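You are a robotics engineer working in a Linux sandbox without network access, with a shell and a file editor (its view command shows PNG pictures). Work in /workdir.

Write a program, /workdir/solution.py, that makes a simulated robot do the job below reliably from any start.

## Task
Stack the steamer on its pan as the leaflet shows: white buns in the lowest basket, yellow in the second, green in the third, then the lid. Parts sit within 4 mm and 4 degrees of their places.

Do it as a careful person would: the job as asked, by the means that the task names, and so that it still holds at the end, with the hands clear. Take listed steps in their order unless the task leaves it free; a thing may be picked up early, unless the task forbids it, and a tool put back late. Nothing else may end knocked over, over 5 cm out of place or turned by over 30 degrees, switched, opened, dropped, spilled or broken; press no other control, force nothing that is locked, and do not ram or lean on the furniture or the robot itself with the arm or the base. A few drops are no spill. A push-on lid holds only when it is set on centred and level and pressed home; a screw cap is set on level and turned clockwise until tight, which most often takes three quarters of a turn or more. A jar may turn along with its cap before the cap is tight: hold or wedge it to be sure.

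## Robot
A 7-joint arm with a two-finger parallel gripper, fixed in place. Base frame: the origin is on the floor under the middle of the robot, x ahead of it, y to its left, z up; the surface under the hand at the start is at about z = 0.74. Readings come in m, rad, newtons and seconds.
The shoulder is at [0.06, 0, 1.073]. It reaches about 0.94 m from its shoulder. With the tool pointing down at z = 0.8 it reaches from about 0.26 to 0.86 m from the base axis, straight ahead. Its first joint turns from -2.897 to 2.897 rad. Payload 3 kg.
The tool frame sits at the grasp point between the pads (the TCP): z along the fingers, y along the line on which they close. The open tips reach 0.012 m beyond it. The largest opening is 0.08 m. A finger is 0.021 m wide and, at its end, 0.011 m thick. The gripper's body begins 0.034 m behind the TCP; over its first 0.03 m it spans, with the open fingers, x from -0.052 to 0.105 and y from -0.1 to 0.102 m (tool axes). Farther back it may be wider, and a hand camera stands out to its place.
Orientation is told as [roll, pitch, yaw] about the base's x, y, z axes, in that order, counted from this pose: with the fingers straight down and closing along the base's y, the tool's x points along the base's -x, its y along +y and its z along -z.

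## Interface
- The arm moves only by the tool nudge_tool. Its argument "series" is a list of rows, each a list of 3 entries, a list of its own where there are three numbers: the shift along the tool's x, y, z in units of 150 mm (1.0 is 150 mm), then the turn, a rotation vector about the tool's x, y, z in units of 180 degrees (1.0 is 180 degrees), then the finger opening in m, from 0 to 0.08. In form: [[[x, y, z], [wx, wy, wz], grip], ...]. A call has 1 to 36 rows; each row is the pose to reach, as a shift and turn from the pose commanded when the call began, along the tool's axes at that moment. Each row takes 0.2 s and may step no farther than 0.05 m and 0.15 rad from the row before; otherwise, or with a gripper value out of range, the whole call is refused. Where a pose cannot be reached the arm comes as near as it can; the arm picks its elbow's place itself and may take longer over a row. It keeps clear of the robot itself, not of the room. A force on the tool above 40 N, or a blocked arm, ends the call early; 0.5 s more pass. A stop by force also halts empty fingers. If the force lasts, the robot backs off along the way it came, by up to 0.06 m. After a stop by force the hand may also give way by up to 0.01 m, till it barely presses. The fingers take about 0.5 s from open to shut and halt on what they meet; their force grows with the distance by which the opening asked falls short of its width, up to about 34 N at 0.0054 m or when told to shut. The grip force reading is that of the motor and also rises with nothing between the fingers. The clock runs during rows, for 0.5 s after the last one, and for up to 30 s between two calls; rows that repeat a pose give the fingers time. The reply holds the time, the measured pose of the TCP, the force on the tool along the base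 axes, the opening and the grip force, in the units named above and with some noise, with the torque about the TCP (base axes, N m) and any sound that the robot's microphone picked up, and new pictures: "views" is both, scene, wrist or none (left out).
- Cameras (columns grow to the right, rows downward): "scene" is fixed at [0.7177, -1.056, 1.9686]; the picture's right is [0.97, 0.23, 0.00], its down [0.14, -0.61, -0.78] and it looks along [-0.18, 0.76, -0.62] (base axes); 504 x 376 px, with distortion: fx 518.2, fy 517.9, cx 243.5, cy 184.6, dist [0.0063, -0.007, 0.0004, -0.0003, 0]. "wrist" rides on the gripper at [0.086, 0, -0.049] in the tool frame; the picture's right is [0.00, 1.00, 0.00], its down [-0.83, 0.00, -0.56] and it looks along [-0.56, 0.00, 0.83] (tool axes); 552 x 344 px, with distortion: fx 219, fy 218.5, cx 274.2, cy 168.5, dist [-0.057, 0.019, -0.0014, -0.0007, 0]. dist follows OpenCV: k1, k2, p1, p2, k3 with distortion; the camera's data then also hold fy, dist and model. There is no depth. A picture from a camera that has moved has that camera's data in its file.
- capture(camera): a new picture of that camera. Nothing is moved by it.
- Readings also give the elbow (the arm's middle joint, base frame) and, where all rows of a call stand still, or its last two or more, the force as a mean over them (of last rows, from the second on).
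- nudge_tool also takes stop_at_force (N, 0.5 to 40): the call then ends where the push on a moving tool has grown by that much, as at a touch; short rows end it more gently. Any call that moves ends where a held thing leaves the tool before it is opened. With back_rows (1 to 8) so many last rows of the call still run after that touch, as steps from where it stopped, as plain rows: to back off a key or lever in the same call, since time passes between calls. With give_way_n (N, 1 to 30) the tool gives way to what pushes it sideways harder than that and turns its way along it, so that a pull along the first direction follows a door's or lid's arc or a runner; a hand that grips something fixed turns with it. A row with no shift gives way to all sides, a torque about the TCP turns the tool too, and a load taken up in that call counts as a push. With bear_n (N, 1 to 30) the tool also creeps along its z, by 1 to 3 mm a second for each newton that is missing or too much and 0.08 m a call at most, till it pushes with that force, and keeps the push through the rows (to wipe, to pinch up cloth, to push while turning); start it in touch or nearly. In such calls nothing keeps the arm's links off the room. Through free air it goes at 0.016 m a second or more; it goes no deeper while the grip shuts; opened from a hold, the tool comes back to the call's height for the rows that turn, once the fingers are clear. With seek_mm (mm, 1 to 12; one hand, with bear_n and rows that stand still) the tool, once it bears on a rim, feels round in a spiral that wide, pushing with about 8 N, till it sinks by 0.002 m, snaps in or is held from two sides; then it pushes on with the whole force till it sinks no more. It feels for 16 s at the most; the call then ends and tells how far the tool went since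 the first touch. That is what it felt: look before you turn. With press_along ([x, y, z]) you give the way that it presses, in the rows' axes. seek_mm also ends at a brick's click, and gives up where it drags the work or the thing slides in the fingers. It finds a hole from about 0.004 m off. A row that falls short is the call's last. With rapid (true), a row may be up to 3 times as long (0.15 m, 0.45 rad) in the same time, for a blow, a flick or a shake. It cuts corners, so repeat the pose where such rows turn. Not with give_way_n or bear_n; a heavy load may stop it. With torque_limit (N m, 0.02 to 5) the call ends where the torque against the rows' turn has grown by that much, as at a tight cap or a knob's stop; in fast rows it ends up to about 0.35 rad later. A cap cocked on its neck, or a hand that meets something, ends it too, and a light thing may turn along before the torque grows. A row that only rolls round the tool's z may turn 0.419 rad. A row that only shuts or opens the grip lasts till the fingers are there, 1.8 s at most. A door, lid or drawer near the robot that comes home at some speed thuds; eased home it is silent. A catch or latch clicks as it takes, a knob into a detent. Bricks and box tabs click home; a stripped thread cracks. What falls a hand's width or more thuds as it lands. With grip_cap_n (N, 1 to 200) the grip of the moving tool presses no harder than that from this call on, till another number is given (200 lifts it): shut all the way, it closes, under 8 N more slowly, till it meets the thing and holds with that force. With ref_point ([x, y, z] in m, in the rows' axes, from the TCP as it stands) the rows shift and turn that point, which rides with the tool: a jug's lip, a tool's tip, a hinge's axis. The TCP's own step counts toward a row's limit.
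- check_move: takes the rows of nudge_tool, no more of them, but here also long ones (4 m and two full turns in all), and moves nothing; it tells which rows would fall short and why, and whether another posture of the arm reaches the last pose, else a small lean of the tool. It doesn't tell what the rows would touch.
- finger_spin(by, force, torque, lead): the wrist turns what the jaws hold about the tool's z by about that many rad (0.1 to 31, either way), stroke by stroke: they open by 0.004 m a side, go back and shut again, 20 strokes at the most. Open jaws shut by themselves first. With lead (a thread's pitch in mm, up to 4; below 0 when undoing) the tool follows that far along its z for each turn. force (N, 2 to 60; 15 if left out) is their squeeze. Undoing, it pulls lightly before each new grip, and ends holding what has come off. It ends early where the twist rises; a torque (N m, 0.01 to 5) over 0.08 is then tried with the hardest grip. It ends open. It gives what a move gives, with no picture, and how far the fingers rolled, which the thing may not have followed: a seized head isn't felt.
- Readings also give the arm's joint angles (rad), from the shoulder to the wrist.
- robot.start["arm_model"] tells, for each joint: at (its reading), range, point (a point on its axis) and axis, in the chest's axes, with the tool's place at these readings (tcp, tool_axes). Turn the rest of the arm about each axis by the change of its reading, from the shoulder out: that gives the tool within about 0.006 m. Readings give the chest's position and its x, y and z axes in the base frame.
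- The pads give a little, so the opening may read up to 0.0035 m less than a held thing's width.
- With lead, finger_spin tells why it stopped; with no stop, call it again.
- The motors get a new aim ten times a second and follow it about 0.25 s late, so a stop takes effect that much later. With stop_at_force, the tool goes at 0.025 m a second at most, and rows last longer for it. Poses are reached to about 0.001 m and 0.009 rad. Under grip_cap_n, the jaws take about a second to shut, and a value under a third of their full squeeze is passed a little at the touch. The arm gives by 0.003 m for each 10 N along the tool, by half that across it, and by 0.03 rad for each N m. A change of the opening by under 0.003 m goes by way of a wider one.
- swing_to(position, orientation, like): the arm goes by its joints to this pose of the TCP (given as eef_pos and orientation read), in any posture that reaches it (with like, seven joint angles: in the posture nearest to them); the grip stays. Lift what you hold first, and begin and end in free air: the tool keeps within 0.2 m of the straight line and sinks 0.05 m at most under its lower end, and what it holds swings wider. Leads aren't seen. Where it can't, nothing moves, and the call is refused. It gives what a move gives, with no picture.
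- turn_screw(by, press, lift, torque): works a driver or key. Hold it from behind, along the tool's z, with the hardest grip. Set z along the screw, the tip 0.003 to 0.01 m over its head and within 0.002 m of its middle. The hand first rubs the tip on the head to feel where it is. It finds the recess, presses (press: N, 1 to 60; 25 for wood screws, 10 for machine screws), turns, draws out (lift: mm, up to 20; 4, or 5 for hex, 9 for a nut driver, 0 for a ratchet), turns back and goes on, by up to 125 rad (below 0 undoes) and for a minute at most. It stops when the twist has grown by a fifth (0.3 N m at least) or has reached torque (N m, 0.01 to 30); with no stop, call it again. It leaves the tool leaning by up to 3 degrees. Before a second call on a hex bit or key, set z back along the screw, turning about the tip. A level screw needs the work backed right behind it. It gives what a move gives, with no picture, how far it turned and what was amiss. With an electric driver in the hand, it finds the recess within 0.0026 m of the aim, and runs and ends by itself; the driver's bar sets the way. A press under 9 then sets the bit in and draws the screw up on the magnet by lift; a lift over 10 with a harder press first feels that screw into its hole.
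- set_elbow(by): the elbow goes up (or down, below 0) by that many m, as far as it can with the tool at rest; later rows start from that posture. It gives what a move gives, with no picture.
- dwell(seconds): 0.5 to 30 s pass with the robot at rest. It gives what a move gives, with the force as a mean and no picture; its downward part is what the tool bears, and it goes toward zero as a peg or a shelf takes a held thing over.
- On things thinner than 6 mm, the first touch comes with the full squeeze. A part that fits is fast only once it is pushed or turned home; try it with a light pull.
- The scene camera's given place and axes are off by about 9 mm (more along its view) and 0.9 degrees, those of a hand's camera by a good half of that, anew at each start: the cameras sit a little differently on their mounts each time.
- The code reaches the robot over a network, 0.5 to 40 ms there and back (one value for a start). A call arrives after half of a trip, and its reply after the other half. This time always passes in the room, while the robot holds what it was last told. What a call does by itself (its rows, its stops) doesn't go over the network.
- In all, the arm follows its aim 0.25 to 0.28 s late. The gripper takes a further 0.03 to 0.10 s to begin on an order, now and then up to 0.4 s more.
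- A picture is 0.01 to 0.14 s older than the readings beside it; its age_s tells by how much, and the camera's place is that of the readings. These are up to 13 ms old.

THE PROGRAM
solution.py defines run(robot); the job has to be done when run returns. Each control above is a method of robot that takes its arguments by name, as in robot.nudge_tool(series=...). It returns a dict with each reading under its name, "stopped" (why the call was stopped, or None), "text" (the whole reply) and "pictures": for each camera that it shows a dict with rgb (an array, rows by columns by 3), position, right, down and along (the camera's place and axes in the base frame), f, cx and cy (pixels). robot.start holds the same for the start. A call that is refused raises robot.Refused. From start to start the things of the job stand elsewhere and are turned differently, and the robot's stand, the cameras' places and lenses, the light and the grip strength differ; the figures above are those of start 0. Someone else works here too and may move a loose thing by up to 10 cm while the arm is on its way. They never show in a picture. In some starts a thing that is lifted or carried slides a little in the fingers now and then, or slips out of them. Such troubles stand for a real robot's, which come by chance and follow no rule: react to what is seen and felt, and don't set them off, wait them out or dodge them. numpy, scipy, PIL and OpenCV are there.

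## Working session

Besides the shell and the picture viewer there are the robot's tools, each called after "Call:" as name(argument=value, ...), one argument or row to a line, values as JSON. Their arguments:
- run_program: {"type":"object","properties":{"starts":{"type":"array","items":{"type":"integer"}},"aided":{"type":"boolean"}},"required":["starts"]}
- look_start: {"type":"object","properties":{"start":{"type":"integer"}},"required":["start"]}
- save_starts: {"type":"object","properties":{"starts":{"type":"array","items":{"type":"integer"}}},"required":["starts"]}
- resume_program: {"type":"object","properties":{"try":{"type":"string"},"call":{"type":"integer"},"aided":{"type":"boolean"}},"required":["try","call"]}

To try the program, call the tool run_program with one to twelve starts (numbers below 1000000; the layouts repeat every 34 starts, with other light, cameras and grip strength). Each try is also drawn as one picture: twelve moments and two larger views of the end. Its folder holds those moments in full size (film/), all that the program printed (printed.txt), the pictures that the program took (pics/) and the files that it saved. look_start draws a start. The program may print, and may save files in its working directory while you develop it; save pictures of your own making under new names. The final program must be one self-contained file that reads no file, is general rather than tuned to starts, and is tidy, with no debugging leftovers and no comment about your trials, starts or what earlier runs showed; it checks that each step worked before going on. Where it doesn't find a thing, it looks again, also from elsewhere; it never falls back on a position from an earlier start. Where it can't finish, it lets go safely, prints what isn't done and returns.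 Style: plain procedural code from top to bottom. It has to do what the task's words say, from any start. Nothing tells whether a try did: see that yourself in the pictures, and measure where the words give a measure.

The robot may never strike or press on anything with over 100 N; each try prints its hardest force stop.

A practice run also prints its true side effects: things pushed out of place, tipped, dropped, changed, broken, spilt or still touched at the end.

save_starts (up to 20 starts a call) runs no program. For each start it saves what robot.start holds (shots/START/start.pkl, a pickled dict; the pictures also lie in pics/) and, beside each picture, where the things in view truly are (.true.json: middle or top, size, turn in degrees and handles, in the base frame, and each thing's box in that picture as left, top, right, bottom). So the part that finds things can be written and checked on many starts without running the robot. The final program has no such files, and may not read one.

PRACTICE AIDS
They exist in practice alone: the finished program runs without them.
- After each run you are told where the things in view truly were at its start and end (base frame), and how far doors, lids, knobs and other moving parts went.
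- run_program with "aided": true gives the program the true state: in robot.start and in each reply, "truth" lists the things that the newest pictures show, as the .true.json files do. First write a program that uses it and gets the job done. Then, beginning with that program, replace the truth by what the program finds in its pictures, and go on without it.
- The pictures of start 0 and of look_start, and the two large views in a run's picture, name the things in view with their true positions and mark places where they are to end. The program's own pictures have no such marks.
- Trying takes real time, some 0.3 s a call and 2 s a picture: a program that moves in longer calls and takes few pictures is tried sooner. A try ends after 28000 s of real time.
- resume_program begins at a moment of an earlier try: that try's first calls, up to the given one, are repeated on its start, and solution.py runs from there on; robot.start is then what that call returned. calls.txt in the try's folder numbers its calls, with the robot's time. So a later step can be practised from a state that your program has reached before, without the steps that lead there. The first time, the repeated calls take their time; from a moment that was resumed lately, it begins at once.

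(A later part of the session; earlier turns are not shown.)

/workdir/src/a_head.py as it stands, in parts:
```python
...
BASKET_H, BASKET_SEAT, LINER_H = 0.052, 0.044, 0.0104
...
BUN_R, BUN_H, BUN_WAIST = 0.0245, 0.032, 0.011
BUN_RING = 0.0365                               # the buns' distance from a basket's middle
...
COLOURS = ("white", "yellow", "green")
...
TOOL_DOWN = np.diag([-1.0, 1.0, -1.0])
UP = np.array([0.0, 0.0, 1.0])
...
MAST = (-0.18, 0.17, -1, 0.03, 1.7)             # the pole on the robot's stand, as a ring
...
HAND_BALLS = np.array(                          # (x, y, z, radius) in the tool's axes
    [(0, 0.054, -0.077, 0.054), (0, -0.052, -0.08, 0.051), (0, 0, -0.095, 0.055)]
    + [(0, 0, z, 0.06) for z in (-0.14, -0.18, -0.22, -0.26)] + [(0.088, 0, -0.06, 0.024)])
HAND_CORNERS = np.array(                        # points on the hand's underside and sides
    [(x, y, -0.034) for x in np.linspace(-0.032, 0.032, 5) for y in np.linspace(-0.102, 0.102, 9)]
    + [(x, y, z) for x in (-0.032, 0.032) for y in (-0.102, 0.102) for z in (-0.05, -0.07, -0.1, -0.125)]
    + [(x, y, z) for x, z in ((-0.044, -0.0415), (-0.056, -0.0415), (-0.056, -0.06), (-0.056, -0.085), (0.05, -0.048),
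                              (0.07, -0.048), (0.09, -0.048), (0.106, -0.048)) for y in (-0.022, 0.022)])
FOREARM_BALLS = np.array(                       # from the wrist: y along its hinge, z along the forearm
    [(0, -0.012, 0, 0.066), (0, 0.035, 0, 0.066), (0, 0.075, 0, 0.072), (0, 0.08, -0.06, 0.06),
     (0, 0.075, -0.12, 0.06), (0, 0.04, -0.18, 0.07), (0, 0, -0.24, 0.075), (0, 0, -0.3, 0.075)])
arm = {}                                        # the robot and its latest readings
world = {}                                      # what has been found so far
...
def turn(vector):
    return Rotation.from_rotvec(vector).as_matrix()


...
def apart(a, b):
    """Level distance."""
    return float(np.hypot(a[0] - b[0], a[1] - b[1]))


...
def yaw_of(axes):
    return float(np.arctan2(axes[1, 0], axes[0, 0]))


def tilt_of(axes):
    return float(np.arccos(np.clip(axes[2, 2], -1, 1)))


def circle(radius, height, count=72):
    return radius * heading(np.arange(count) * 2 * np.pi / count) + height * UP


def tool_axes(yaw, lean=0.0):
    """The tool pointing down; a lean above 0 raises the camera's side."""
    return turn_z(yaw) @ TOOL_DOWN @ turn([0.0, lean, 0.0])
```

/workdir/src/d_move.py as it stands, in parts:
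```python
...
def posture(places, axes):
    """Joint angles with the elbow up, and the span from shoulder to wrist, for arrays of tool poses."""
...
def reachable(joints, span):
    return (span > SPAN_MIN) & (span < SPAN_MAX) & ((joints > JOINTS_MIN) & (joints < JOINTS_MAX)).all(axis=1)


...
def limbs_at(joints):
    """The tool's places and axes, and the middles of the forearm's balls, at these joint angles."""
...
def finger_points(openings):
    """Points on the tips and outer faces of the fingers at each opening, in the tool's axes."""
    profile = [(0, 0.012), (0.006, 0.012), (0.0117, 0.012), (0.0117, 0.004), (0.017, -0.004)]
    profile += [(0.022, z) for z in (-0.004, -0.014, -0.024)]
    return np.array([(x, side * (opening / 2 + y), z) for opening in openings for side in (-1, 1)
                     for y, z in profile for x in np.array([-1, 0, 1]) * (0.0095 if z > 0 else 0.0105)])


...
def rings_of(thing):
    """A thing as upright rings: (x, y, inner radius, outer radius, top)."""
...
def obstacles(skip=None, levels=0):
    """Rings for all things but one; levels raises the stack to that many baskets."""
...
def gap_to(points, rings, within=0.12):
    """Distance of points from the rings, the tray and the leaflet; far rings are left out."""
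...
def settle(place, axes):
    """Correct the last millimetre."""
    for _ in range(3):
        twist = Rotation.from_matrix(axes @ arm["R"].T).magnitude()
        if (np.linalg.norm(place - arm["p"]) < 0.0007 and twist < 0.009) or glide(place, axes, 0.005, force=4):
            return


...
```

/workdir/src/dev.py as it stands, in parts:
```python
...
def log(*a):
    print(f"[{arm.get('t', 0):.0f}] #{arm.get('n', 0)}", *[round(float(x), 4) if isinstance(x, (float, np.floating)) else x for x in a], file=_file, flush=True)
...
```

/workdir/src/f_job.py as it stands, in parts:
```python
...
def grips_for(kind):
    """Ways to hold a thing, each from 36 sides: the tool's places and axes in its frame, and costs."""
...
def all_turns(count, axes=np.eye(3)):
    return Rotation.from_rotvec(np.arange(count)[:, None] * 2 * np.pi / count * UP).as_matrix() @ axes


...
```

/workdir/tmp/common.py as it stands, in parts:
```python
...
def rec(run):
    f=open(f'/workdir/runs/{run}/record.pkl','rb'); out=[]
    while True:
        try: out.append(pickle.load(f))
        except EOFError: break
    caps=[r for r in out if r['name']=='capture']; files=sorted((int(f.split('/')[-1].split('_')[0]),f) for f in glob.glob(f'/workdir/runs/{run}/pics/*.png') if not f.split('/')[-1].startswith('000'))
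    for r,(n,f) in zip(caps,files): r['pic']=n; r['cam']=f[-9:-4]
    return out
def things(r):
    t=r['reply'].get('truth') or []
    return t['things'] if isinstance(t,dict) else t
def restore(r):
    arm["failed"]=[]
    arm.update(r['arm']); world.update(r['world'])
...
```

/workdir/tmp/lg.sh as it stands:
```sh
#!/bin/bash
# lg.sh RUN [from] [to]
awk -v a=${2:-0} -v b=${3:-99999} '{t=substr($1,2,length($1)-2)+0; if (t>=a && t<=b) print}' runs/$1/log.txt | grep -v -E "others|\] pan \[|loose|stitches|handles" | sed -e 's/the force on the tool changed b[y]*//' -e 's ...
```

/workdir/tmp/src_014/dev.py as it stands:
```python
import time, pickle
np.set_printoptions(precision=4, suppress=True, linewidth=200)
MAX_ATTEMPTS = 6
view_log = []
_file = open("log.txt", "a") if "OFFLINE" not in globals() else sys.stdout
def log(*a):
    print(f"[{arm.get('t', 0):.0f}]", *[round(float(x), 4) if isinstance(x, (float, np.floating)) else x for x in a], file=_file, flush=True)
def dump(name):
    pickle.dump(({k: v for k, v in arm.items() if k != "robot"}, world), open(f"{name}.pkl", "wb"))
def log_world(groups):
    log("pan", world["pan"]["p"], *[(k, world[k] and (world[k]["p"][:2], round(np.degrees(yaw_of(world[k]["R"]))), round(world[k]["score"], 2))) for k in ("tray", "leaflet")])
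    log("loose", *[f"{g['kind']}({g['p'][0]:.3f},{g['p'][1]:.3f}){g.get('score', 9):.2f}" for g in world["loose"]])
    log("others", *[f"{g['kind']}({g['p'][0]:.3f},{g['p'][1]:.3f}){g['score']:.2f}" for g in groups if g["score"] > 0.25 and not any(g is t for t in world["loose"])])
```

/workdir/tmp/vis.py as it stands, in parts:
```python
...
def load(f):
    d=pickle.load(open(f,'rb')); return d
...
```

```bash
cd /workdir && tmp/lg.sh 021_start0 60 330 | grep -v "^\[[0-9]*\] #[0-9]* inspect" | head -60; for s in 55 31; do grep -E "\] #[0-9]+ pan \[[^(]*$|placed|touch|held basket" runs/021_start$s/log.txt | head -6 | cut -c1-150; done
```

```text
[65] #29 pan [0.2688 0.3462 0.7403] 0.9167
[91] #37 grip basket 1.4291 [ 0.0374 -0.0648 0.039 ] 30.0 0.0 0.036
[93] #39 seen basket [0.116 0.4658 0.74 ] moved [ 0.0003 -0.0001 -0.0003] []
[103] #45 closed 0.0119 [ 0.0001 -0.0005 0.0003]
[105] #47 held basket [ 0.0021 0.0006 -0.0003] [-0.3761 -0.1149 -2.0752] []
[106] #48 TROUBLE the basket slipped out
[107] #51 stopped stopped in row 2: the held thing left the tool; the commanded pose is now the measured one [0.1295 0.5393 0.9132] [0.4, -0.6, 1.2] N
[107] #51 TROUBLE the hand was stopped
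[128] #68 pan [0.2687 0.3423 0.7403] ('tray', (array([0.5037, 0.2723]), 46, 0.93)) ('leaflet', (array([0.5587, 0.5373]), 45, 0.87))
[143] #70 pan [0.2683 0.3463 0.7403] 0.8889
[161] #74 grip basket 1.4028 [ 0.0573 -0.0481 0.039 ] 50.0 0.0 0.036
[164] #76 seen basket [0.1208 0.5028 0.7404] moved [ 0.0003 -0. -0.0001] []
[171] #83 stopped stopped in row 5: as much as was asked; the commanded pos [0.1164 0.5777 0.8038] [-0.3, -0.4, 1.8] 4
[172] #86 stopped stopped in row 3: as much as was asked; the commanded pos [0.1166 0.5778 0.8038] [0.3, -0.2, 0.9] 4
[172] #86 TROUBLE the fingers met something on the way to the basket
[192] #103 pan [0.2636 0.3483 0.7403] ('tray', (array([0.5036, 0.2733]), 46, 0.92)) ('leaflet', (array([0.5586, 0.5383]), 44, 0.83))
[206] #105 pan [0.2681 0.3465 0.7403] 0.8611
[229] #113 grip basket 1.4691 [ 0.0737 -0.013 0.039 ] 80.0 0.0 0.036
[232] #115 seen basket [0.1692 0.486 0.74 ] moved [-0.0001 0.0004 -0.0004] []
[244] #124 closed 0.0114 [0.0004 0.0002 0.0004]
[246] #126 held basket [-0.0019 0.0009 0.0003] [-0.0176 -0.3739 1.0549] []
[248] #129 held basket [-0.0001 -0. 0.0001] [-0.0041 -0.0424 0.0375] []
[258] #135 stopped stopped in row 5: as much as was asked; the commanded pos [0.2231 0.4057 0.8415] [-0.1, -0.2, 1.1] 2
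[258] #135 touch [-0.0002 0.0001 -0.0001]
[265] #140 placed basket [-0.0008 -0.0001 0. ] 0.1032
[265] #140 grip white 9.2326 [-0. -0.0039 0.0169] -90.0 11.4592 0.066
[271] #144 seen white [0.324 0.183 0.7403] moved [0.0016 0.0012 0. ] [1]
[282] #151 closed 0.0469 [0.0007 0. 0.0005]
[284] #153 held white [-0.0005 -0.0013 0.0002] [1]
[284] #153 put cost inf
[284] #153 aside 1.776 [0.066 0.4658 0.74 ]
[292] #157 held white [-0.0002 0.0004 -0.0001] [1]
[302] #164 stopped stopped in row 4: as much as was asked; the commanded pos [0.0704 0.4624 0.7577] [-0.4, 0.3, 0.5] 2
[302] #164 touch [ 0.0006 -0.0009 0.0001]
[306] #167 grip white 3.1495 [ 0.0054 -0.002 0.0185] -20.0 5.7296 0.066
[308] #169 seen white [0.067 0.465 0.74 ] moved [ 0.001 -0.0008 0. ] [1]
[322] #178 closed 0.0471 [ 0.0003 -0.0006 -0.0006]
[324] #180 held white [ 0.0002 0.0005 -0.0008] [1]
[324] #180 put cost 2.8739
[329] #184 rim [-0.0007 0.0021 0. ] 0.5
[329] #184 held white [-0.0002 0.0002 0.0007] [1]
[72] #36 pan [0.3387 0.3679 0.7398] 0.9653
[103] #48 held basket [-0.0022 -0.0021 -0.0004] [ 0.0441  0.1221 -2.0104] []
[106] #51 held basket [-0.0001 -0.      0.0001] [-0.0366 -0.0086 -0.0557] []
[115] #57 touch [-0.0001  0.0011  0.0008]
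[121] #62 placed basket [ 0.0005 -0.0003 -0.0002] 0.3278
[157] #86 touch [0.     0.0002 0.0001]
[65] #29 pan [0.5515 0.0848 0.7395] 0.9653
[110] #49 pan [0.5513 0.0846 0.7395] 0.9306
[136] #63 held basket [-0.0015 -0.0018  0.0004] [-0.2197 -0.0537 -1.2735] [1]
[139] #66 held basket [-0.     -0.0001  0.    ] [-0.0711  0.0087 -0.0596] [1]
[147] #71 touch [-0.0001 -0.0004  0.0005]
[153] #76 placed basket [-0.0001 -0.0014 -0.    ] 0.418
```

```bash
cd /workdir && cat > tmp/t9.py <<'E'
exec(open('tmp/common.py').read())
# shifts of the stacked baskets and the pan, from the truth
for run in sys.argv[1:]:
    last={}; print(run); calls=[]
    for r in rec(run):
        if r['name']!='capture':
            if r['reply'].get('stopped'): calls.append(f"{r['n']}:{r['by'][1]}/{r['by'][2]}F{np.round(r['reply']['contact_force'],0)}")
            continue
        T=things(r); pan=[t for t in T if t['name']=='steamer pan']
        if not r['world']['pan']: continue
        for t in T:
            if t['name'] in('steamer pan','steamer basket','woven lid') and apart(t['centre'],r['world']['pan']['p'])<.02 and any(abs(t['centre'][2]-z)<.002 for z in (.775,.828,.872,.916,.957)):
                k=round(t['centre'][2],2); v=np.array([*t['centre'][:2],t['yaw']/1000])
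                if k in last and np.abs(v-last[k]).max()>.0005: print('  ',r['n'],k,np.round((v-last[k])*1000),calls[-3:])
                last[k]=v
        calls=[]
E
python3 tmp/t9.py 021_start55 021_start0 021_start31 021_start38 021_start36 021_start46; tmp/lg.sh 021_start55 120 300 | grep -E "grip|touch|put cost|stopped|rim|inspect"| head -40
```

```text
021_start55
   180 0.83 [ 3. -1.  1.] ['175:glide/putF[-0. -0.  0.]']
021_start0
   195 0.83 [2. 0. 0.] ['190:glide/putF[ 1. -1.  0.]']
   224 0.83 [-1.  2. -1.] ['219:glide/putF[ 0. -1. -0.]']
021_start31
   175 0.83 [1. 0. 0.] ['170:glide/putF[ 0. -1.  0.]']
021_start38
   227 0.83 [ 0. -1.  0.] ['222:glide/putF[-0. -0. -1.]']
021_start36
021_start46
[121] #62 grip white 11.5395 [ 0.0032 -0.0056 0.0178] -60.0 11.4592 0.055
[139] #76 put cost inf
[157] #86 stopped stopped in row 6: as much as was asked; the commanded pos [0.1734 0.4866 0.757 ] [0.0, -0.4, -0.5] 2
[157] #86 touch [0. 0.0002 0.0001]
[162] #89 grip white 3.2556 [-0.0054 -0.002 0.0185] 20.0 5.7296 0.066
[178] #101 put cost 2.356
[182] #105 rim [-0. 0.0015 0. ] 0.3036
[194] #114 stopped stopped in row 4: as much as was asked; the commanded pos [0.3611 0.3901 0.8307] [0.0, -0.3, -0.4] 2
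[194] #114 touch [-0.0003 -0.0001 0.0004]
[200] #119 inspect white 0.0006 [1]
[200] #119 grip white 4.451 [ 0.0052 -0.003 0.0209] -30.0 5.7296 0.066
[222] #134 put cost 1.4425
[225] #137 rim [-0.004 -0.0032 0. ] 0.359
[235] #144 stopped stopped in row 5: as much as was asked; the commanded pos [0.3107 0.3758 0.8332] [0.2, -0.7, 0.1] 2
[235] #144 touch [ 0.0006 -0.0006 0.0001]
[241] #149 inspect white 0.0006 [1]
[241] #149 inspect white 0.0002 [1]
[241] #149 grip white 3.0848 [0.002 0.0054 0.0185] -110.0 5.7296 0.066
[245] #151 grip white 2.72 [0.002 0.0054 0.0185] -110.0 5.7296 0.066
[262] #164 put cost 2.2627
[266] #166 rim [-0.002 0.0042 0. ] 0.3818
[278] #175 stopped stopped in row 4: as much as was asked; the commanded pos [0.348 0.3361 0.8308] [-0.4, -0.1, 0.1] 2
[278] #175 touch [ 0.0009 -0.0006 0.0012]
[284] #180 inspect white 0.0013 [1]
[284] #180 inspect white 0.0005 [1]
[284] #180 inspect white 0.0023 [1]
[284] #180 grip white 5.5048 [-0.0012 0.0069 0.0203] -80.0 11.4592 0.055
[298] #189 put cost 1.418
[299] #191 rim [ 0.0015 -0.0013 0. ] 0.3704
```

```bash
cd /workdir && cat > tmp/t18.py <<'E'
exec(open('tmp/common.py').read())
run=sys.argv[1]; a,b=map(int,sys.argv[2:4]); R=rec(run); last=None
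for r in R:
    if r['name']=='capture' and r['cam']=='wrist': restore(r); cap=r
    if a<=r['n']<=b:
        q=r['reply']
        if r['name']=='capture':
            print(r['n'],'cap',[(t['name'][:8],t['centre'],t['yaw'],t.get('tilt')) for t in things(r) if apart(t['centre'],world['pan']['p'])<.06]); continue
        p=np.array(q['eef_pos']); A=Rotation.from_euler("xyz", q["orientation"]).as_matrix() @ TOOL_DOWN
        j=np.array(q['joint angles'])
        rings=np.array([g for t in world['stack'] for g in rings_of(t)]+[MAST])
        g=lambda pts,rr:gap_to(p+pts@A.T,rr).min()
        print(r['n'],r['by'][1:3],round(q['t'],1),p,'F',q['contact_force'],'T',q['wrist_torque'],'w',q['grip_width'],'gaps',np.array([g(finger_points([q['grip_width']]),rings),g(HAND_CORNERS,rings*[1,1,0,1,1]-[0,0,1,0,0]),(gap_to(p+HAND_BALLS[:,:3]@A.T,rings)-HAND_BALLS[:,3]).min()])*1000,'j3',j[2], 'STOP' if q['stopped'] else '')
E
python3 tmp/t18.py 021_start55 166 180; python3 tmp/t18.py 021_start0 210 224
```

```text
166 cap [('steamer ', [0.339, 0.368, 0.775], -45.0, 0), ('steamer ', [0.339, 0.368, 0.828], -45.0, 0), ('white bu', [0.365, 0.394, 0.828], -67.0, 0), ('white bu', [0.304, 0.378, 0.828], -18.0, 0), ('white bu', [0.347, 0.333, 0.894], -27.0, 1)]
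167 ['glide', 'creep'] 268.9 [0.3478 0.336  0.8416] F [0.2, 0.0, -0.9] T [-0.04, 0.01, 0.0] w 0.047 gaps [ 3.304  18.0893 13.0828] j3 0.009 
168 ['glide', 'settle'] 269.9 [0.3467 0.3367 0.8436] F [0.2, 0.2, -0.2] T [-0.03, -0.03, 0.01] w 0.047 gaps [ 5.3309 20.2954 14.7867] j3 0.014 
169 ['glide', 'settle'] 270.8 [0.348  0.3378 0.8426] F [-0.2, -0.3, 0.0] T [0.0, -0.02, -0.02] w 0.047 gaps [ 4.3566 19.2954 14.3029] j3 0.012 
170 ['glide', 'settle'] 271.8 [0.3468 0.3359 0.8435] F [0.0, 0.2, 0.0] T [0.0, -0.02, -0.01] w 0.047 gaps [ 4.9018 19.9539 14.6697] j3 0.012 
171 ['glide', 'creep'] 273.7 [0.3468 0.3361 0.8318] F [-1.0, 1.2, 0.0] T [0.0, 0.0, 0.0] w 0.047 gaps [4.0321 8.4602 3.4196] j3 0.012 
172 ['glide', 'settle'] 274.6 [0.3477 0.3371 0.833 ] F [-0.5, 0.0, -0.3] T [0.02, -0.01, 0.03] w 0.047 gaps [3.7924 9.6602 4.9801] j3 0.012 
173 ['glide', 'settle'] 275.6 [0.3465 0.3374 0.8325] F [-0.8, 0.2, -0.3] T [-0.01, -0.02, -0.02] w 0.047 gaps [4.9701 8.4555 5.1371] j3 0.016 
174 ['glide', 'settle'] 276.5 [0.348  0.3361 0.8324] F [0.6, -0.1, -0.3] T [-0.03, 0.0, -0.01] w 0.047 gaps [2.8359 8.7075 3.9315] j3 0.01 
175 ['glide', 'put'] 277.9 [0.348  0.3361 0.8308] F [-0.4, -0.1, 0.1] T [0.01, 0.01, -0.01] w 0.047 gaps [3.0288 7.2603 2.4774] j3 0.01 STOP
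176 ['set_grip', 'put'] 279.2 [0.3479 0.3362 0.8308] F [0.4, 0.3, 0.2] T [0.01, 0.01, 0.0] w 0.0528 gaps [0.9789 7.2603 2.4707] j3 0.01 
177 ['glide', 'rise'] 281.2 [0.3462 0.3371 0.8961] F [-0.5, 0.3, -0.3] T [0.01, 0.0, 0.0] w 0.0528 gaps [36.5247 72.5603 60.    ] j3 0.037 
178 ['set_grip', 'put'] 282.5 [0.3462 0.3371 0.8961] F [0.0, -0.5, 0.3] T [-0.02, 0.01, 0.01] w 0.0797 gaps [32.714  72.5603 60.    ] j3 0.037 
179 ['swing', 'travel'] 283.6 [0.3248 0.4078 0.8931] F [0.6, -0.2, -0.7] T [0.01, -0.01, 0.0] w 0.0797 gaps [26.2339 66.2447 60.    ] j3 0.108 
180 cap [('steamer ', [0.339, 0.368, 0.775], -45.0, 0), ('steamer ', [0.342, 0.367, 0.828], -44.0, 0), ('white bu', [0.367, 0.394, 0.828], -66.0, 0), ('white bu', [0.305, 0.377, 0.828], -18.0, 0), ('white bu', [0.351, 0.331, 0.828], -26.0, 0)]
210 ['swing', 'travel'] 367.2 [0.2385 0.3534 0.8966] F [-0.5, 0.6, -1.5] T [0.01, 0.04, 0.0] w 0.0471 gaps [37.6288 72.6181 60.    ] j3 0.066 
211 cap [('steamer ', [0.269, 0.346, 0.775], -43.0, 0), ('steamer ', [0.269, 0.346, 0.828], -43.0, 0), ('white bu', [0.295, 0.373, 0.828], 136.0, 0), ('white bu', [0.232, 0.354, 0.894], 104.0, 1)]
212 ['glide', 'creep'] 370.3 [0.2404 0.3552 0.8443] F [-0.4, 0.6, -0.8] T [0.0, -0.01, -0.01] w 0.0471 gaps [ 5.5074 20.3181 15.8246] j3 0.077 
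213 ['glide', 'settle'] 371.2 [0.2387 0.3527 0.8443] F [-0.5, 0.0, -0.3] T [-0.02, 0.0, 0.02] w 0.0471 gaps [ 6.6094 20.3181 14.9433] j3 0.079 
214 ['glide', 'settle'] 372.1 [0.2394 0.354  0.8443] F [-0.6, 0.8, 0.1] T [-0.01, 0.0, -0.01] w 0.0471 gaps [ 6.1241 20.3181 15.2821] j3 0.079 
215 ['glide', 'creep'] 373.8 [0.2391 0.3533 0.8341] F [-0.1, 1.5, 0.1] T [0.01, -0.01, -0.02] w 0.0471 gaps [ 5.461  10.1181  5.4231] j3 0.084 
216 ['glide', 'settle'] 374.8 [0.239  0.3546 0.8354] F [0.3, 1.2, -0.5] T [-0.01, 0.0, -0.06] w 0.0471 gaps [ 4.291  11.4181  6.9901] j3 0.084 
217 ['glide', 'settle'] 375.7 [0.2391 0.3533 0.834 ] F [-0.1, 0.0, 0.0] T [-0.02, -0.01, -0.03] w 0.0471 gaps [5.6641 9.9418 5.1699] j3 0.084 
218 ['glide', 'settle'] 376.6 [0.2392 0.3534 0.8339] F [-0.2, -0.2, -0.9] T [-0.01, 0.02, 0.0] w 0.0471 gaps [5.4313 9.9    5.5247] j3 0.087 
219 ['glide', 'put'] 378.1 [0.2388 0.3554 0.8317] F [0.2, -0.9, -0.2] T [0.0, 0.01, 0.0] w 0.0471 gaps [3.5456 7.6888 3.7841] j3 0.087 STOP
220 ['set_grip', 'put'] 379.8 [0.2387 0.3554 0.8316] F [-0.2, 0.6, -0.3] T [0.01, -0.02, -0.02] w 0.0523 gaps [1.4756 7.5888 3.6703] j3 0.087 
221 ['glide', 'rise'] 381.7 [0.2404 0.3549 0.8963] F [-0.5, -0.3, -0.3] T [0.03, 0.03, 0.0] w 0.0523 gaps [36.2378 72.4413 60.    ] j3 0.086 
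222 ['set_grip', 'put'] 383.1 [0.2404 0.3549 0.8963] F [0.2, -0.7, -0.2] T [-0.01, -0.02, 0.03] w 0.0799 gaps [32.127  72.4413 60.    ] j3 0.086 
223 ['swing', 'travel'] 384.6 [0.2276 0.3534 0.8941] F [-0.6, -0.2, 0.2] T [0.01, 0.03, 0.02] w 0.0799 gaps [26.6419 66.7501 60.    ] j3 0.112 
224 cap [('steamer ', [0.269, 0.346, 0.775], -43.0, 0), ('steamer ', [0.268, 0.348, 0.828], -44.0, 0), ('white bu', [0.294, 0.374, 0.828], 136.0, 0), ('white bu', [0.232, 0.358, 0.828], 105.0, 0)]
```

```bash
cd /workdir && cat > tmp/t19.py <<'E'
exec(open('tmp/common.py').read())
rows=[]; sw=[]
for run in [f'021_start{s}' for s in (0,31,38,36,46,55)]:
    prev=None; cmd=None
    for r in rec(run):
        q=r['reply']
        p=np.array(q['eef_pos']); A=Rotation.from_euler("xyz", q["orientation"]).as_matrix() @ TOOL_DOWN; j=np.array(q['joint angles'])
        if r['name']=='swing_to':
            cmd=(np.array(r['args']['position']),Rotation.from_euler("xyz", r['args']["orientation"]).as_matrix() @ TOOL_DOWN); sw.append(p-cmd[0])
        elif r['name']=='nudge_tool' and cmd is not None:
            s=r['args']['series'][-1]; d=cmd[1]@np.array(s[0])*.15; cmd=(cmd[0]+d,cmd[1]@turn(np.array(s[1])*np.pi))
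            if q['stopped']: cmd=(p,A)
            else: rows.append((run,r['n'],r['by'][1] if r['by'][0]=='command' else r['by'][0],r['by'][2],d,p-prev[0],p-cmd[0],j-prev[1],Rotation.from_matrix(A@cmd[1].T).as_rotvec()))
        prev=(p,j)
print('swing err rms',np.sqrt((np.array(sw)**2).mean(0))*1000)
for k in ('settle','creep','rise'):
    S=[x for x in rows if x[3]==k]; D=np.array([x[4] for x in S]); M=np.array([x[5] for x in S]); E=np.array([x[6] for x in S])
    print(k,len(S),'step err rms',np.sqrt(((M-D)**2).mean(0))*1000,'err to commanded',E.mean(0)*1000,E.std(0)*1000)
S=[x for x in rows if x[3]=='settle' and np.linalg.norm(x[4])<.004]; D=np.array([x[4] for x in S]); M=np.array([x[5] for x in S])
print('gain',(D*M).sum(0)/(D*D).sum(0))
for x in [x for x in rows if x[0]=='021_start55' and 120<x['1'=='1']<180][:32]: print(x[1],x[3],np.round(x[4]*1000,1),np.round(x[5]*1000,1),'e',np.round(x[6]*1000,1),np.round(x[8]*1000),np.round(x[7]*1000).astype(int))
E
python3 tmp/t19.py
```

```text
Traceback (most recent call last):
  File "/workdir/tmp/t19.py", line 7, in <module>
    p=np.array(q['eef_pos']); A=Rotation.from_euler("xyz", q["orientation"]).as_matrix() @ TOOL_DOWN; j=np.array(q['joint angles'])
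               ~^^^^^^^^^^^
KeyError: 'eef_pos'
```

```bash
cd /workdir && sed -i "s/        q=r\['reply'\]$/        q=r['reply']\n        if 'eef_pos' not in q: continue/" tmp/t19.py && python3 tmp/t19.py
```

```text
swing err rms [0.548  0.4736 0.3287]
settle 190 step err rms [0.5476 0.525  0.5693] err to commanded [-0.0276  0.0544 -0.0357] [0.5371 0.5191 0.6064]
creep 88 step err rms [0.6555 0.5747 0.4615] err to commanded [0.0293 0.0926 0.0115] [0.4399 0.4948 0.3628]
rise 88 step err rms [0.8447 0.7519 0.759 ] err to commanded [-0.1227 -0.172   0.0759] [0.7411 0.6869 0.7093]
gain [1.2331 1.2475 1.3187]
124 take [0. 0. 0.] [-0.3 -0.3  0. ] e [ 0.3 -0.1 -0. ] [-1. -2.  4.] [0 0 0 2 0 0 0]
125 settle [ -0.1   2.  -30. ] [ -0.4   3.4 -31.1] e [ 0.   1.3 -1.2] [-2. -3. -3.] [  0  65   7 -14   0 -51  11]
126 settle [ 0.3 -1.4  1.1] [-0.3 -2.2  0.9] e [-0.6  0.5 -1.4] [-3. -5. -1.] [ -5  -5   2   3  -2   0 -11]
127 settle [0.6 0.8 0.2] [1.2 1.3 1.2] e [-0.   1.  -0.4] [-3.  1.  1.] [ -2   5   1 -12   2  18   0]
128 creep [ -0.5  -0.4 -41. ] [ -1.   -1.8 -40.2] e [-0.5 -0.4  0.4] [-3.  1.  4.] [ 12  79 -12 -12  16 -75 -17]
129 settle [ 0.4  1.3 -0.8] [ 1.2  1.1 -1.1] e [ 0.3 -0.6  0. ] [-4. -0. -1.] [ 2  5  0 -5  2  0  8]
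130 settle [-0.8  0.2  0.3] [-1.2  1.3  0.1] e [-0.1  0.5 -0.2] [-5. -2.  2.] [ 0 -2  2  1 -4 -2 -5]
131 settle [ 0.4 -1.1  0.2] [-0.2 -2.3  1.1] e [-0.7 -0.7  0.7] [-6. -4.  5.] [-4 -3  0  4  0  2 -1]
132 take [0. 0. 0.] [ 1.   0.1 -0.8] e [ 0.3 -0.6 -0.1] [ 0. -4. -0.] [-5  1  3  0  5 -4 -2]
133 rise [ 0.3  0.  70. ] [-0.6  1.  69. ] e [-0.6  0.4 -1.1] [ 0. -4. -0.] [  -7 -143    7   35  -19  109   22]
138 creep [  0.1  -0.8 -51.8] [  0.9  -1.1 -51.4] e [ 0.5 -0.1  0.3] [-1. -2. -5.] [  -4  135    2    8  -20 -148    4]
139 settle [-1.   0.4 -0.4] [-1.7  0.8 -0.1] e [-0.2  0.4  0.6] [-2.  0.  2.] [ -1   2   7  -3  11   8 -14]
140 settle [ 0.7 -0.4 -0.3] [ 2.  -0.5 -0.3] e [1.2 0.3 0.6] [-4.  3.  2.] [-4  1 -2 -2  0  0  3]
141 settle [-1.3  0.1  0. ] [-2.3  0.3  0. ] e [0.2 0.5 0.5] [-1.  0.  1.] [  4  -3   2   9   2 -12   4]
142 creep [  1.   -0.2 -10. ] [  0.2  -1.1 -10.4] e [-0.6 -0.3  0.1] [ 3. -3. -1.] [ -4  28   0   0  -2 -28  -4]
143 settle [0.8 0.9 0.4] [1.1 0.5 0.6] e [-0.2 -0.7  0.3] [-1.  2. -2.] [ 0  1  0 -9 -2 18  2]
145 put [0. 0. 0.] [0.1 0.  0. ] e [0.1 0.  0. ] [0. 0. 0.] [0 0 0 0 0 0 0]
146 rise [-0.  0. 65.] [-1.   0.1 64.9] e [-0.9  0.1 -0.1] [0. 0. 0.] [ -15 -176   16    0   11  176    7]
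147 put [0. 0. 0.] [-0.1  0.   0.1] e [-1.   0.1 -0. ] [0. 0. 0.] [0 0 0 0 0 0 0]
154 take [0. 0. 0.] [-0.2  1.  -0.2] e [ 0.   0.1 -0.2] [3. 2. 2.] [ 1  2  0 -3  0  2  0]
155 settle [  0.   -0.2 -29.8] [ -0.1  -0.7 -30.4] e [-0.1 -0.5 -0.9] [2. 2. 3.] [  0  54  -2 -19  -5 -35   5]
156 settle [0.1 0.6 0.6] [ 0.1 -0.1  1.3] e [-0.1 -1.2 -0.2] [0. 1. 5.] [ 0 -4  0  2  0  0  0]
157 settle [-0.   0.7 -0.7] [ 0.   1.3 -1.1] e [-0.1 -0.6 -0.7] [-1. -1. -2.] [  2   9  -2 -13   1   5   9]
158 creep [ -0.   -0.5 -39.6] [  0.3   0.6 -38.9] e [ 0.3  0.5 -0. ] [-3. -2. -0.] [ -2  91   4 -64  -5 -26  -4]
159 settle [-0.3 -1.2 -0.7] [-0.8 -0.9 -1.1] e [-0.2  0.8 -0.5] [-5. -4.  1.] [  0  -9   0  17   0 -10   0]
160 settle [ 0.5 -0.3  0.4] [-0.1  0.1  1.2] e [-0.8  1.2  0.3] [2. 3. 3.] [-5  2  7 -7  7  8 -7]
161 settle [ 0.6 -0.4 -0.8] [ 1.3 -2.4 -0.9] e [-0.  -0.9  0.2] [1. 2. 4.] [ 2  0 -7  5 -7 -8  4]
162 take [0. 0. 0.] [-0.1  0.   0. ] e [-0.1 -0.9  0.2] [1. 2. 4.] [0 0 0 0 0 1 0]
163 rise [-0.1  0.  70. ] [ 1.5  2.3 72. ] e [1.5 1.4 2.2] [1. 2. 4.] [   0 -136    5   62   -3   74   -2]
167 creep [  0.8  -0.4 -52.8] [  1.5  -0.9 -53.8] e [ 0.1 -0.1 -0.8] [-0. -1.  0.] [  94  147 -104   -2  -40 -136   37]
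168 settle [-0.7  0.7  1. ] [-1.1  0.7  2. ] e [-0.3 -0.1  0.2] [ 3. -1.  1.] [-3 -7  5  5  9 -5 -7]
169 settle [ 0.4 -0.  -1. ] [ 1.3  1.1 -1. ] e [0.6 1.  0.2] [ 6. -2.  1.] [ 0  7 -2 -5  0  0  0]
```

```bash
cd /workdir && cat > tmp/t11.py <<'E'
exec(open('tmp/common.py').read())
b={'kind':'basket','p':np.zeros(3)}; goals=circle(BUN_RING,LINER_H,3)
rings=np.array(rings_of(b)+[g for p in goals[1:] for g in rings_of({'kind':'white','p':p})]); T=all_turns(72)
for z in (.005,.008,.0095,.011,.0125):
  for x in (-.0065,-.005,-.003,0,.003,.005,.0065):
    out=[]
    for lean in (-.3,-.2,-.1,0,.1,.2,.3):
        A=T@tool_axes(0,lean); P=goals[0]+BUN_WAIST*UP-A@[x,0,z]
        f=lambda pts,rr,rad=0:(gap_to(P[:,None]+pts@A.transpose(0,2,1),rr)-rad).min(1)
        G=np.c_[f(finger_points([.0515]),rings),f(HAND_CORNERS,rings*[1,1,0,1,1]-[0,0,1,0,0]),f(HAND_BALLS[:,:3],rings,HAND_BALLS[:,3])]
        i=G.min(1).argmax(); out.append(f'{G[i,0]*1000:4.1f}/{G[i,1:].min()*1000:4.1f}@{i*5:3d}')
    if abs(x)>.004: print(z,x,*out)
E
python3 tmp/t11.py
```

```text
0.005 -0.0065 -5.6/-5.4@ 65 -5.2/-4.2@150  1.3/ 1.9@ 10  0.8/ 1.3@ 10 -0.4/-0.0@ 10 -1.5/-1.9@ 10 -1.2/-0.9@180
0.005 -0.005 -5.9/-4.3@115 -5.2/-4.6@210  2.6/ 0.5@  5  2.1/ 0.1@  5  0.9/-1.1@  5 -1.1/-0.5@180 -0.2/-1.3@180
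0.005 0.005 -3.5/-4.7@170 -1.1/-0.5@  0  0.9/-1.1@175  2.1/ 0.1@175  2.6/ 0.5@175  1.0/ 0.3@170  0.0/-4.3@170
0.005 0.0065 -2.6/-4.1@170 -1.5/-1.9@170 -0.4/-0.0@170  0.8/ 1.3@170  1.3/ 1.9@170  1.0/-0.0@170 -0.4/-4.7@170
0.008 -0.0065 -5.2/-3.6@205 -5.2/-2.6@180  3.8/ 3.4@  5  3.0/ 3.2@  5  1.6/ 2.1@  5  0.3/ 0.5@  5 -0.6/ 2.0@180
0.008 -0.005 -4.9/-4.6@150 -4.1/-2.3@180  2.8/ 3.4@  5  4.4/ 2.2@  0  3.0/ 1.3@  0  1.5/-0.2@  0  0.5/ 1.5@180
0.008 0.005  0.1/-1.9@180  1.5/-0.2@180  3.0/ 1.3@180  4.4/ 2.2@180  2.8/ 3.4@175  3.6/ 2.9@175  2.1/-1.4@170
0.008 0.0065 -1.1/-1.5@175  0.3/ 0.5@175  1.6/ 2.1@175  3.0/ 3.2@175  3.8/ 3.4@175  3.9/ 2.7@175  2.5/-1.9@170
0.0095 -0.0065 -4.9/-3.9@155  5.4/-4.1@  0  3.9/ 4.9@  5  5.4/ 3.8@  0  3.9/ 3.0@  0  2.3/ 1.7@  0  0.8/-0.0@  0
0.0095 -0.005 -5.1/-3.2@180  5.7/-3.3@  0  5.3/ 3.8@  0  4.4/ 3.6@  0  2.9/ 2.7@  0  1.3/ 1.3@  0  0.8/ 3.0@180
0.0095 0.005 -0.2/-0.5@180  1.3/ 1.3@180  2.9/ 2.7@180  4.4/ 3.6@180  5.3/ 3.8@180  3.8/ 4.2@175  2.3/ 0.0@170
0.0095 0.0065  0.8/-0.0@180  2.3/ 1.7@180  3.9/ 3.0@180  5.4/ 3.8@180  3.9/ 4.9@175  4.7/ 4.1@175  3.1/-0.4@170
0.011 -0.0065 -5.1/-2.4@155  6.8/-2.8@  0  6.4/ 5.3@  0  5.4/ 5.3@  0  4.2/ 4.5@  0  2.4/ 3.1@  0  0.5/ 1.4@  0
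0.011 -0.005 -5.4/-1.8@180  6.4/-2.1@  0  5.4/ 5.2@  0  4.4/ 5.1@  0  3.2/ 4.2@  0  1.4/ 2.7@  0  1.1/ 4.4@180
0.011 0.005 -0.3/ 0.9@180  1.4/ 2.7@180  3.2/ 4.2@180  4.4/ 5.1@180  5.4/ 5.2@180  6.4/ 4.4@180  2.6/ 1.5@170
0.011 0.0065  0.5/ 1.4@180  2.4/ 3.1@180  4.2/ 4.5@180  5.4/ 5.3@180  6.4/ 5.3@180  4.9/ 5.5@175  3.3/ 1.0@170
0.0125 -0.0065 -5.3/ 1.8@ 70  7.5/-1.5@  0  6.5/ 6.7@  0  5.4/ 6.7@  0  4.3/ 5.9@  0  3.2/ 4.6@  0  1.5/ 2.8@  0
0.0125 -0.005 -5.2/-0.6@155  6.6/-0.8@  0  5.5/ 6.7@  0  4.4/ 6.5@  0  3.3/ 5.6@  0  2.3/ 4.2@  0  1.4/ 5.8@180
0.0125 0.005  1.1/ 2.4@180  2.3/ 4.2@180  3.3/ 5.6@180  4.4/ 6.5@180  5.5/ 6.7@180  6.6/ 5.8@180  5.2/ 2.9@175
0.0125 0.0065  1.5/ 2.8@180  3.2/ 4.6@180  4.3/ 5.9@180  5.4/ 6.7@180  6.5/ 6.7@180  7.5/ 5.7@180  2.9/ 2.4@170
```

```bash
cd /workdir && cat > tmp/t20.py <<'E'
import glob,re,numpy as np
rows=[];W=[]
for f in glob.glob('runs/0[12]*/log.txt'):
    g=None;w=None
    for l in open(f):
        n=lambda s:[float(x) for x in re.findall(r'-?\d+\.\d*(?:e-?\d+)?',s)]
        if ' grip basket' in l: g=n(l.split('grip basket')[1]); kind='b'
        elif re.search(' grip (white|yellow|green)',l): gb=n(l.split(' grip ')[1]); g=None; kind='u'
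        elif ' grip lid' in l: kind='l'
        elif ' closed ' in l:
            w=n(l.split('closed')[1])[0]
            if kind=='u' and '021' in f: W.append((round(gb[3],4),round(gb[5]),w))
        elif ' held basket' in l and g:
            h=n(l.split('held basket')[1]); rows.append((round(np.degrees(np.arctan2(g[2],g[1])))%90,round(np.degrees(np.arctan2(g[2],g[1]))),h[5],w)); g=None
for r in sorted(rows): print(r[0],r[1],round(r[2],1),r[3],end=' | ')
print(); print(sorted(W))
E
python3 tmp/t20.py
```

```text
0 90 -0.2 0.0139 | 10 -80 -2.0 0.0115 | 10 -80 -1.7 0.0115 | 10 -80 -1.3 0.0114 | 10 -80 -0.8 0.0114 | 10 -80 -0.3 0.0114 | 10 10 -1.3 0.0114 | 10 10 -1.2 0.0113 | 10 100 -2.2 0.0114 | 10 100 -0.9 0.0112 | 10 100 -0.4 0.0114 | 10 100 -0.1 0.0116 | 10 100 -0.1 0.0116 | 20 -70 0.4 0.0138 | 20 -70 0.9 0.013 | 30 -60 -2.8 0.0118 | 30 -60 -2.5 0.0117 | 30 -60 -2.1 0.0119 | 30 120 -3.4 0.0118 | 40 -50 1.7 0.0131 | 40 40 1.1 0.0131 | 40 40 1.8 0.0131 | 40 40 2.7 0.0131 | 40 130 3.1 0.0125 | 60 -30 3.6 0.0118 | 80 -10 1.1 0.0114 | 
[(0.0169, 11, 0.0469), (0.0178, 11, 0.046), (0.0185, 6, 0.0461), (0.0185, 6, 0.0463), (0.0185, 6, 0.0465), (0.0185, 6, 0.0467), (0.0185, 6, 0.0469), (0.0185, 6, 0.047), (0.0185, 6, 0.0471), (0.0185, 6, 0.0471), (0.0185, 6, 0.0474), (0.0203, 11, 0.0467), (0.0209, 6, 0.0457), (0.0209, 6, 0.0463), (0.0209, 6, 0.0466), (0.0209, 6, 0.0466), (0.0209, 6, 0.0467), (0.0209, 6, 0.047), (0.0215, 0, 0.0461), (0.0215, 0, 0.0463), (0.0215, 0, 0.0464), (0.0226, 23, 0.0467), (0.0244, 6, 0.0462)]
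```

```bash
cd /workdir
grep -E "grip green|seen green|TROUBLE" runs/021_start38/log.txt | cut -c1-150; cat > tmp/t21.py <<'E'
exec(open('tmp/common.py').read())
a,w=pickle.load(open(sys.argv[1],'rb')); arm.update(a); world.update(w); arm['failed']=[]
b=max([t for t in world['loose'] if t['kind'] in COLOURS],key=lambda t:apart(t['p'],arm['shoulder'])); print(b['p'],apart(b['p'],arm['shoulder']),world['leaflet']['p'],len(world['stack']))
offs,axes,base=grips_for('white'); P=b['p']+offs; j,sp=posture(P,axes); rings=obstacles(b)
for i in np.argsort(sp)[:24]:
    p,A=P[i],axes[i]; f=lambda pts,rr,rad=0:(gap_to(p+pts@A.T,rr)-rad).min()
    low=min((p+HAND_CORNERS@A.T)[:,2].min(),((p+HAND_BALLS[:,:3]@A.T)[:,2]-HAND_BALLS[:,3]).min())-world['table']
    print(round(sp[i],4),reachable(j[i:i+1],sp[i:i+1]),round(np.degrees(tilt_of(-A))),round(np.degrees(yaw_of(A))),(BUN_WAIST*UP-offs[i])@A,np.array([f(finger_points([.055]),rings),f(HAND_CORNERS,rings*[1,1,0,1,1]-[0,0,1,0,0]),f(HAND_BALLS[:,:3],rings,HAND_BALLS[:,3]),(gap_to(limbs_at(j[i:i+1])[2],rings)-FOREARM_BALLS[:,3]).min(),low])*1000)
E
python3 tmp/t21.py runs/021_start38/trouble0.pkl
```

```text
[64] #30 grip green 7.3851 [-0.0024 -0.0029  0.0254] 50.0 34.3775 0.066
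[73] #32 seen green [0.625 0.679 0.74 ] moved [ 0.0054 -0.0003  0.    ] [1]
[73] #32 TROUBLE the green bun has no room round it for the fingers
[109] #50 grip green 7.6006 [-0.0024 -0.0029  0.0254] 50.0 34.3775 0.066
[118] #52 seen green [0.625 0.679 0.74 ] moved [ 0.0048 -0.0016  0.    ] [1]
[118] #52 TROUBLE the green bun has no room round it for the fingers
[152] #70 grip green 7.5997 [-0.0024 -0.0029  0.0254] 50.0 34.3775 0.066
[162] #72 seen green [0.625 0.679 0.74 ] moved [ 0.0064 -0.0016  0.    ] [1]
[162] #72 TROUBLE the green bun has no room round it for the fingers
[195] #90 grip green 7.6 [-0.0024 -0.0029  0.0254] 50.0 34.3775 0.066
[204] #92 seen green [0.625 0.679 0.74 ] moved [ 0.0058 -0.0018  0.    ] [1]
[204] #92 TROUBLE the green bun has no room round it for the fingers
[414] #227 TROUBLE there is no place to look from
[418] #231 TROUBLE there is no place to look from
[0.625 0.679 0.74 ] 0.883390632732768 [0.3277 0.7335 0.74  ] 0
0.7029 [False] 40 50 [ 0.005 -0.     0.014] [ 9.7577 -8.1236 -3.3259 18.8069 14.1515]
0.7064 [False] 40 60 [0.005 0.    0.014] [ 5.7822 -7.2251 -3.3259 25.6911 14.1515]
0.7066 [ True] 40 40 [0.005 0.    0.014] [16.0703 -1.3167 -6.2447  2.9644 14.1515]
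0.7083 [ True] 40 50 [-0.005 -0.     0.014] [19.4695 -1.6815  3.1163 24.7371 20.5936]
0.7084 [ True] 34 50 [0.005 0.    0.014] [13.4773 -2.2757  2.7583 38.5373 22.3629]
0.7085 [False] 46 50 [-0.005  -0.      0.0105] [15.9241 -2.3058 -5.3613 -3.917  10.6436]
0.7097 [False] 46 50 [-0.005  0.     0.014] [ 15.6654  -4.6532  -2.9228 -14.9516  13.0821]
0.71 [False] 34 60 [ 0.005 -0.     0.014] [ 7.6175 -2.2757  2.7583 41.641  22.3629]
0.7101 [ True] 34 40 [0.005 0.    0.014] [19.7343  0.1266  2.3946 27.44   22.3629]
0.7103 [False] 46 50 [-0.005  0.     0.008] [16.5606 -1.1069 -7.103  -0.6997  8.9018]
0.7105 [False] 40 70 [0.005 0.    0.014] [ 4.0841 -1.1384 -1.3325 37.3437 14.1515]
0.7105 [False] 40 60 [-0.005 -0.     0.014] [14.0163 -1.6815  3.1163 29.9039 20.5936]
0.7107 [ True] 40 40 [-0.005 -0.     0.014] [25.9212 -1.4064  3.1334  8.2846 20.5936]
0.7107 [ True] 40 30 [0.005 0.    0.014] [25.2591 -9.5251 -8.4489  5.0118 14.1515]
0.7113 [ True] 40 50 [-0.005  -0.      0.0105] [19.2622 -0.9623  0.4393 21.8944 17.9167]
0.7131 [False] 40 60 [-0.005   0.      0.0105] [14.681  -4.3584  0.4393 26.7688 17.9167]
0.7132 [ True] 40 40 [-0.005   0.      0.0105] [26.5044 -2.5312  0.5536  5.9935 17.9167]
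0.7134 [ True] 40 50 [-0.005  0.     0.008] [19.4985  0.5798 -1.4728 19.8895 16.0046]
0.714 [False] 34 70 [0.005 0.    0.014] [ 5.7355 -2.2757  3.5895 45.     22.3629]
0.7142 [False] 40 70 [-0.005  0.     0.014] [10.6577 -1.6815  3.8993 40.6091 20.5936]
0.7143 [ True] 34 30 [ 0.005 -0.     0.014] [28.3423 -9.6318 -0.6022 26.2182 22.3629]
0.7144 [ True] 40 30 [-0.005 -0.     0.014] [33.9874 -7.7121  0.1594  8.4659 20.5936]
0.7149 [False] 34 50 [-0.005  0.     0.014] [23.0321  3.3708  8.4048 43.1252 28.0094]
0.7149 [False] 40 60 [-0.005 -0.     0.008] [14.1389 -5.8616 -1.4728 24.5712 16.0046]
```

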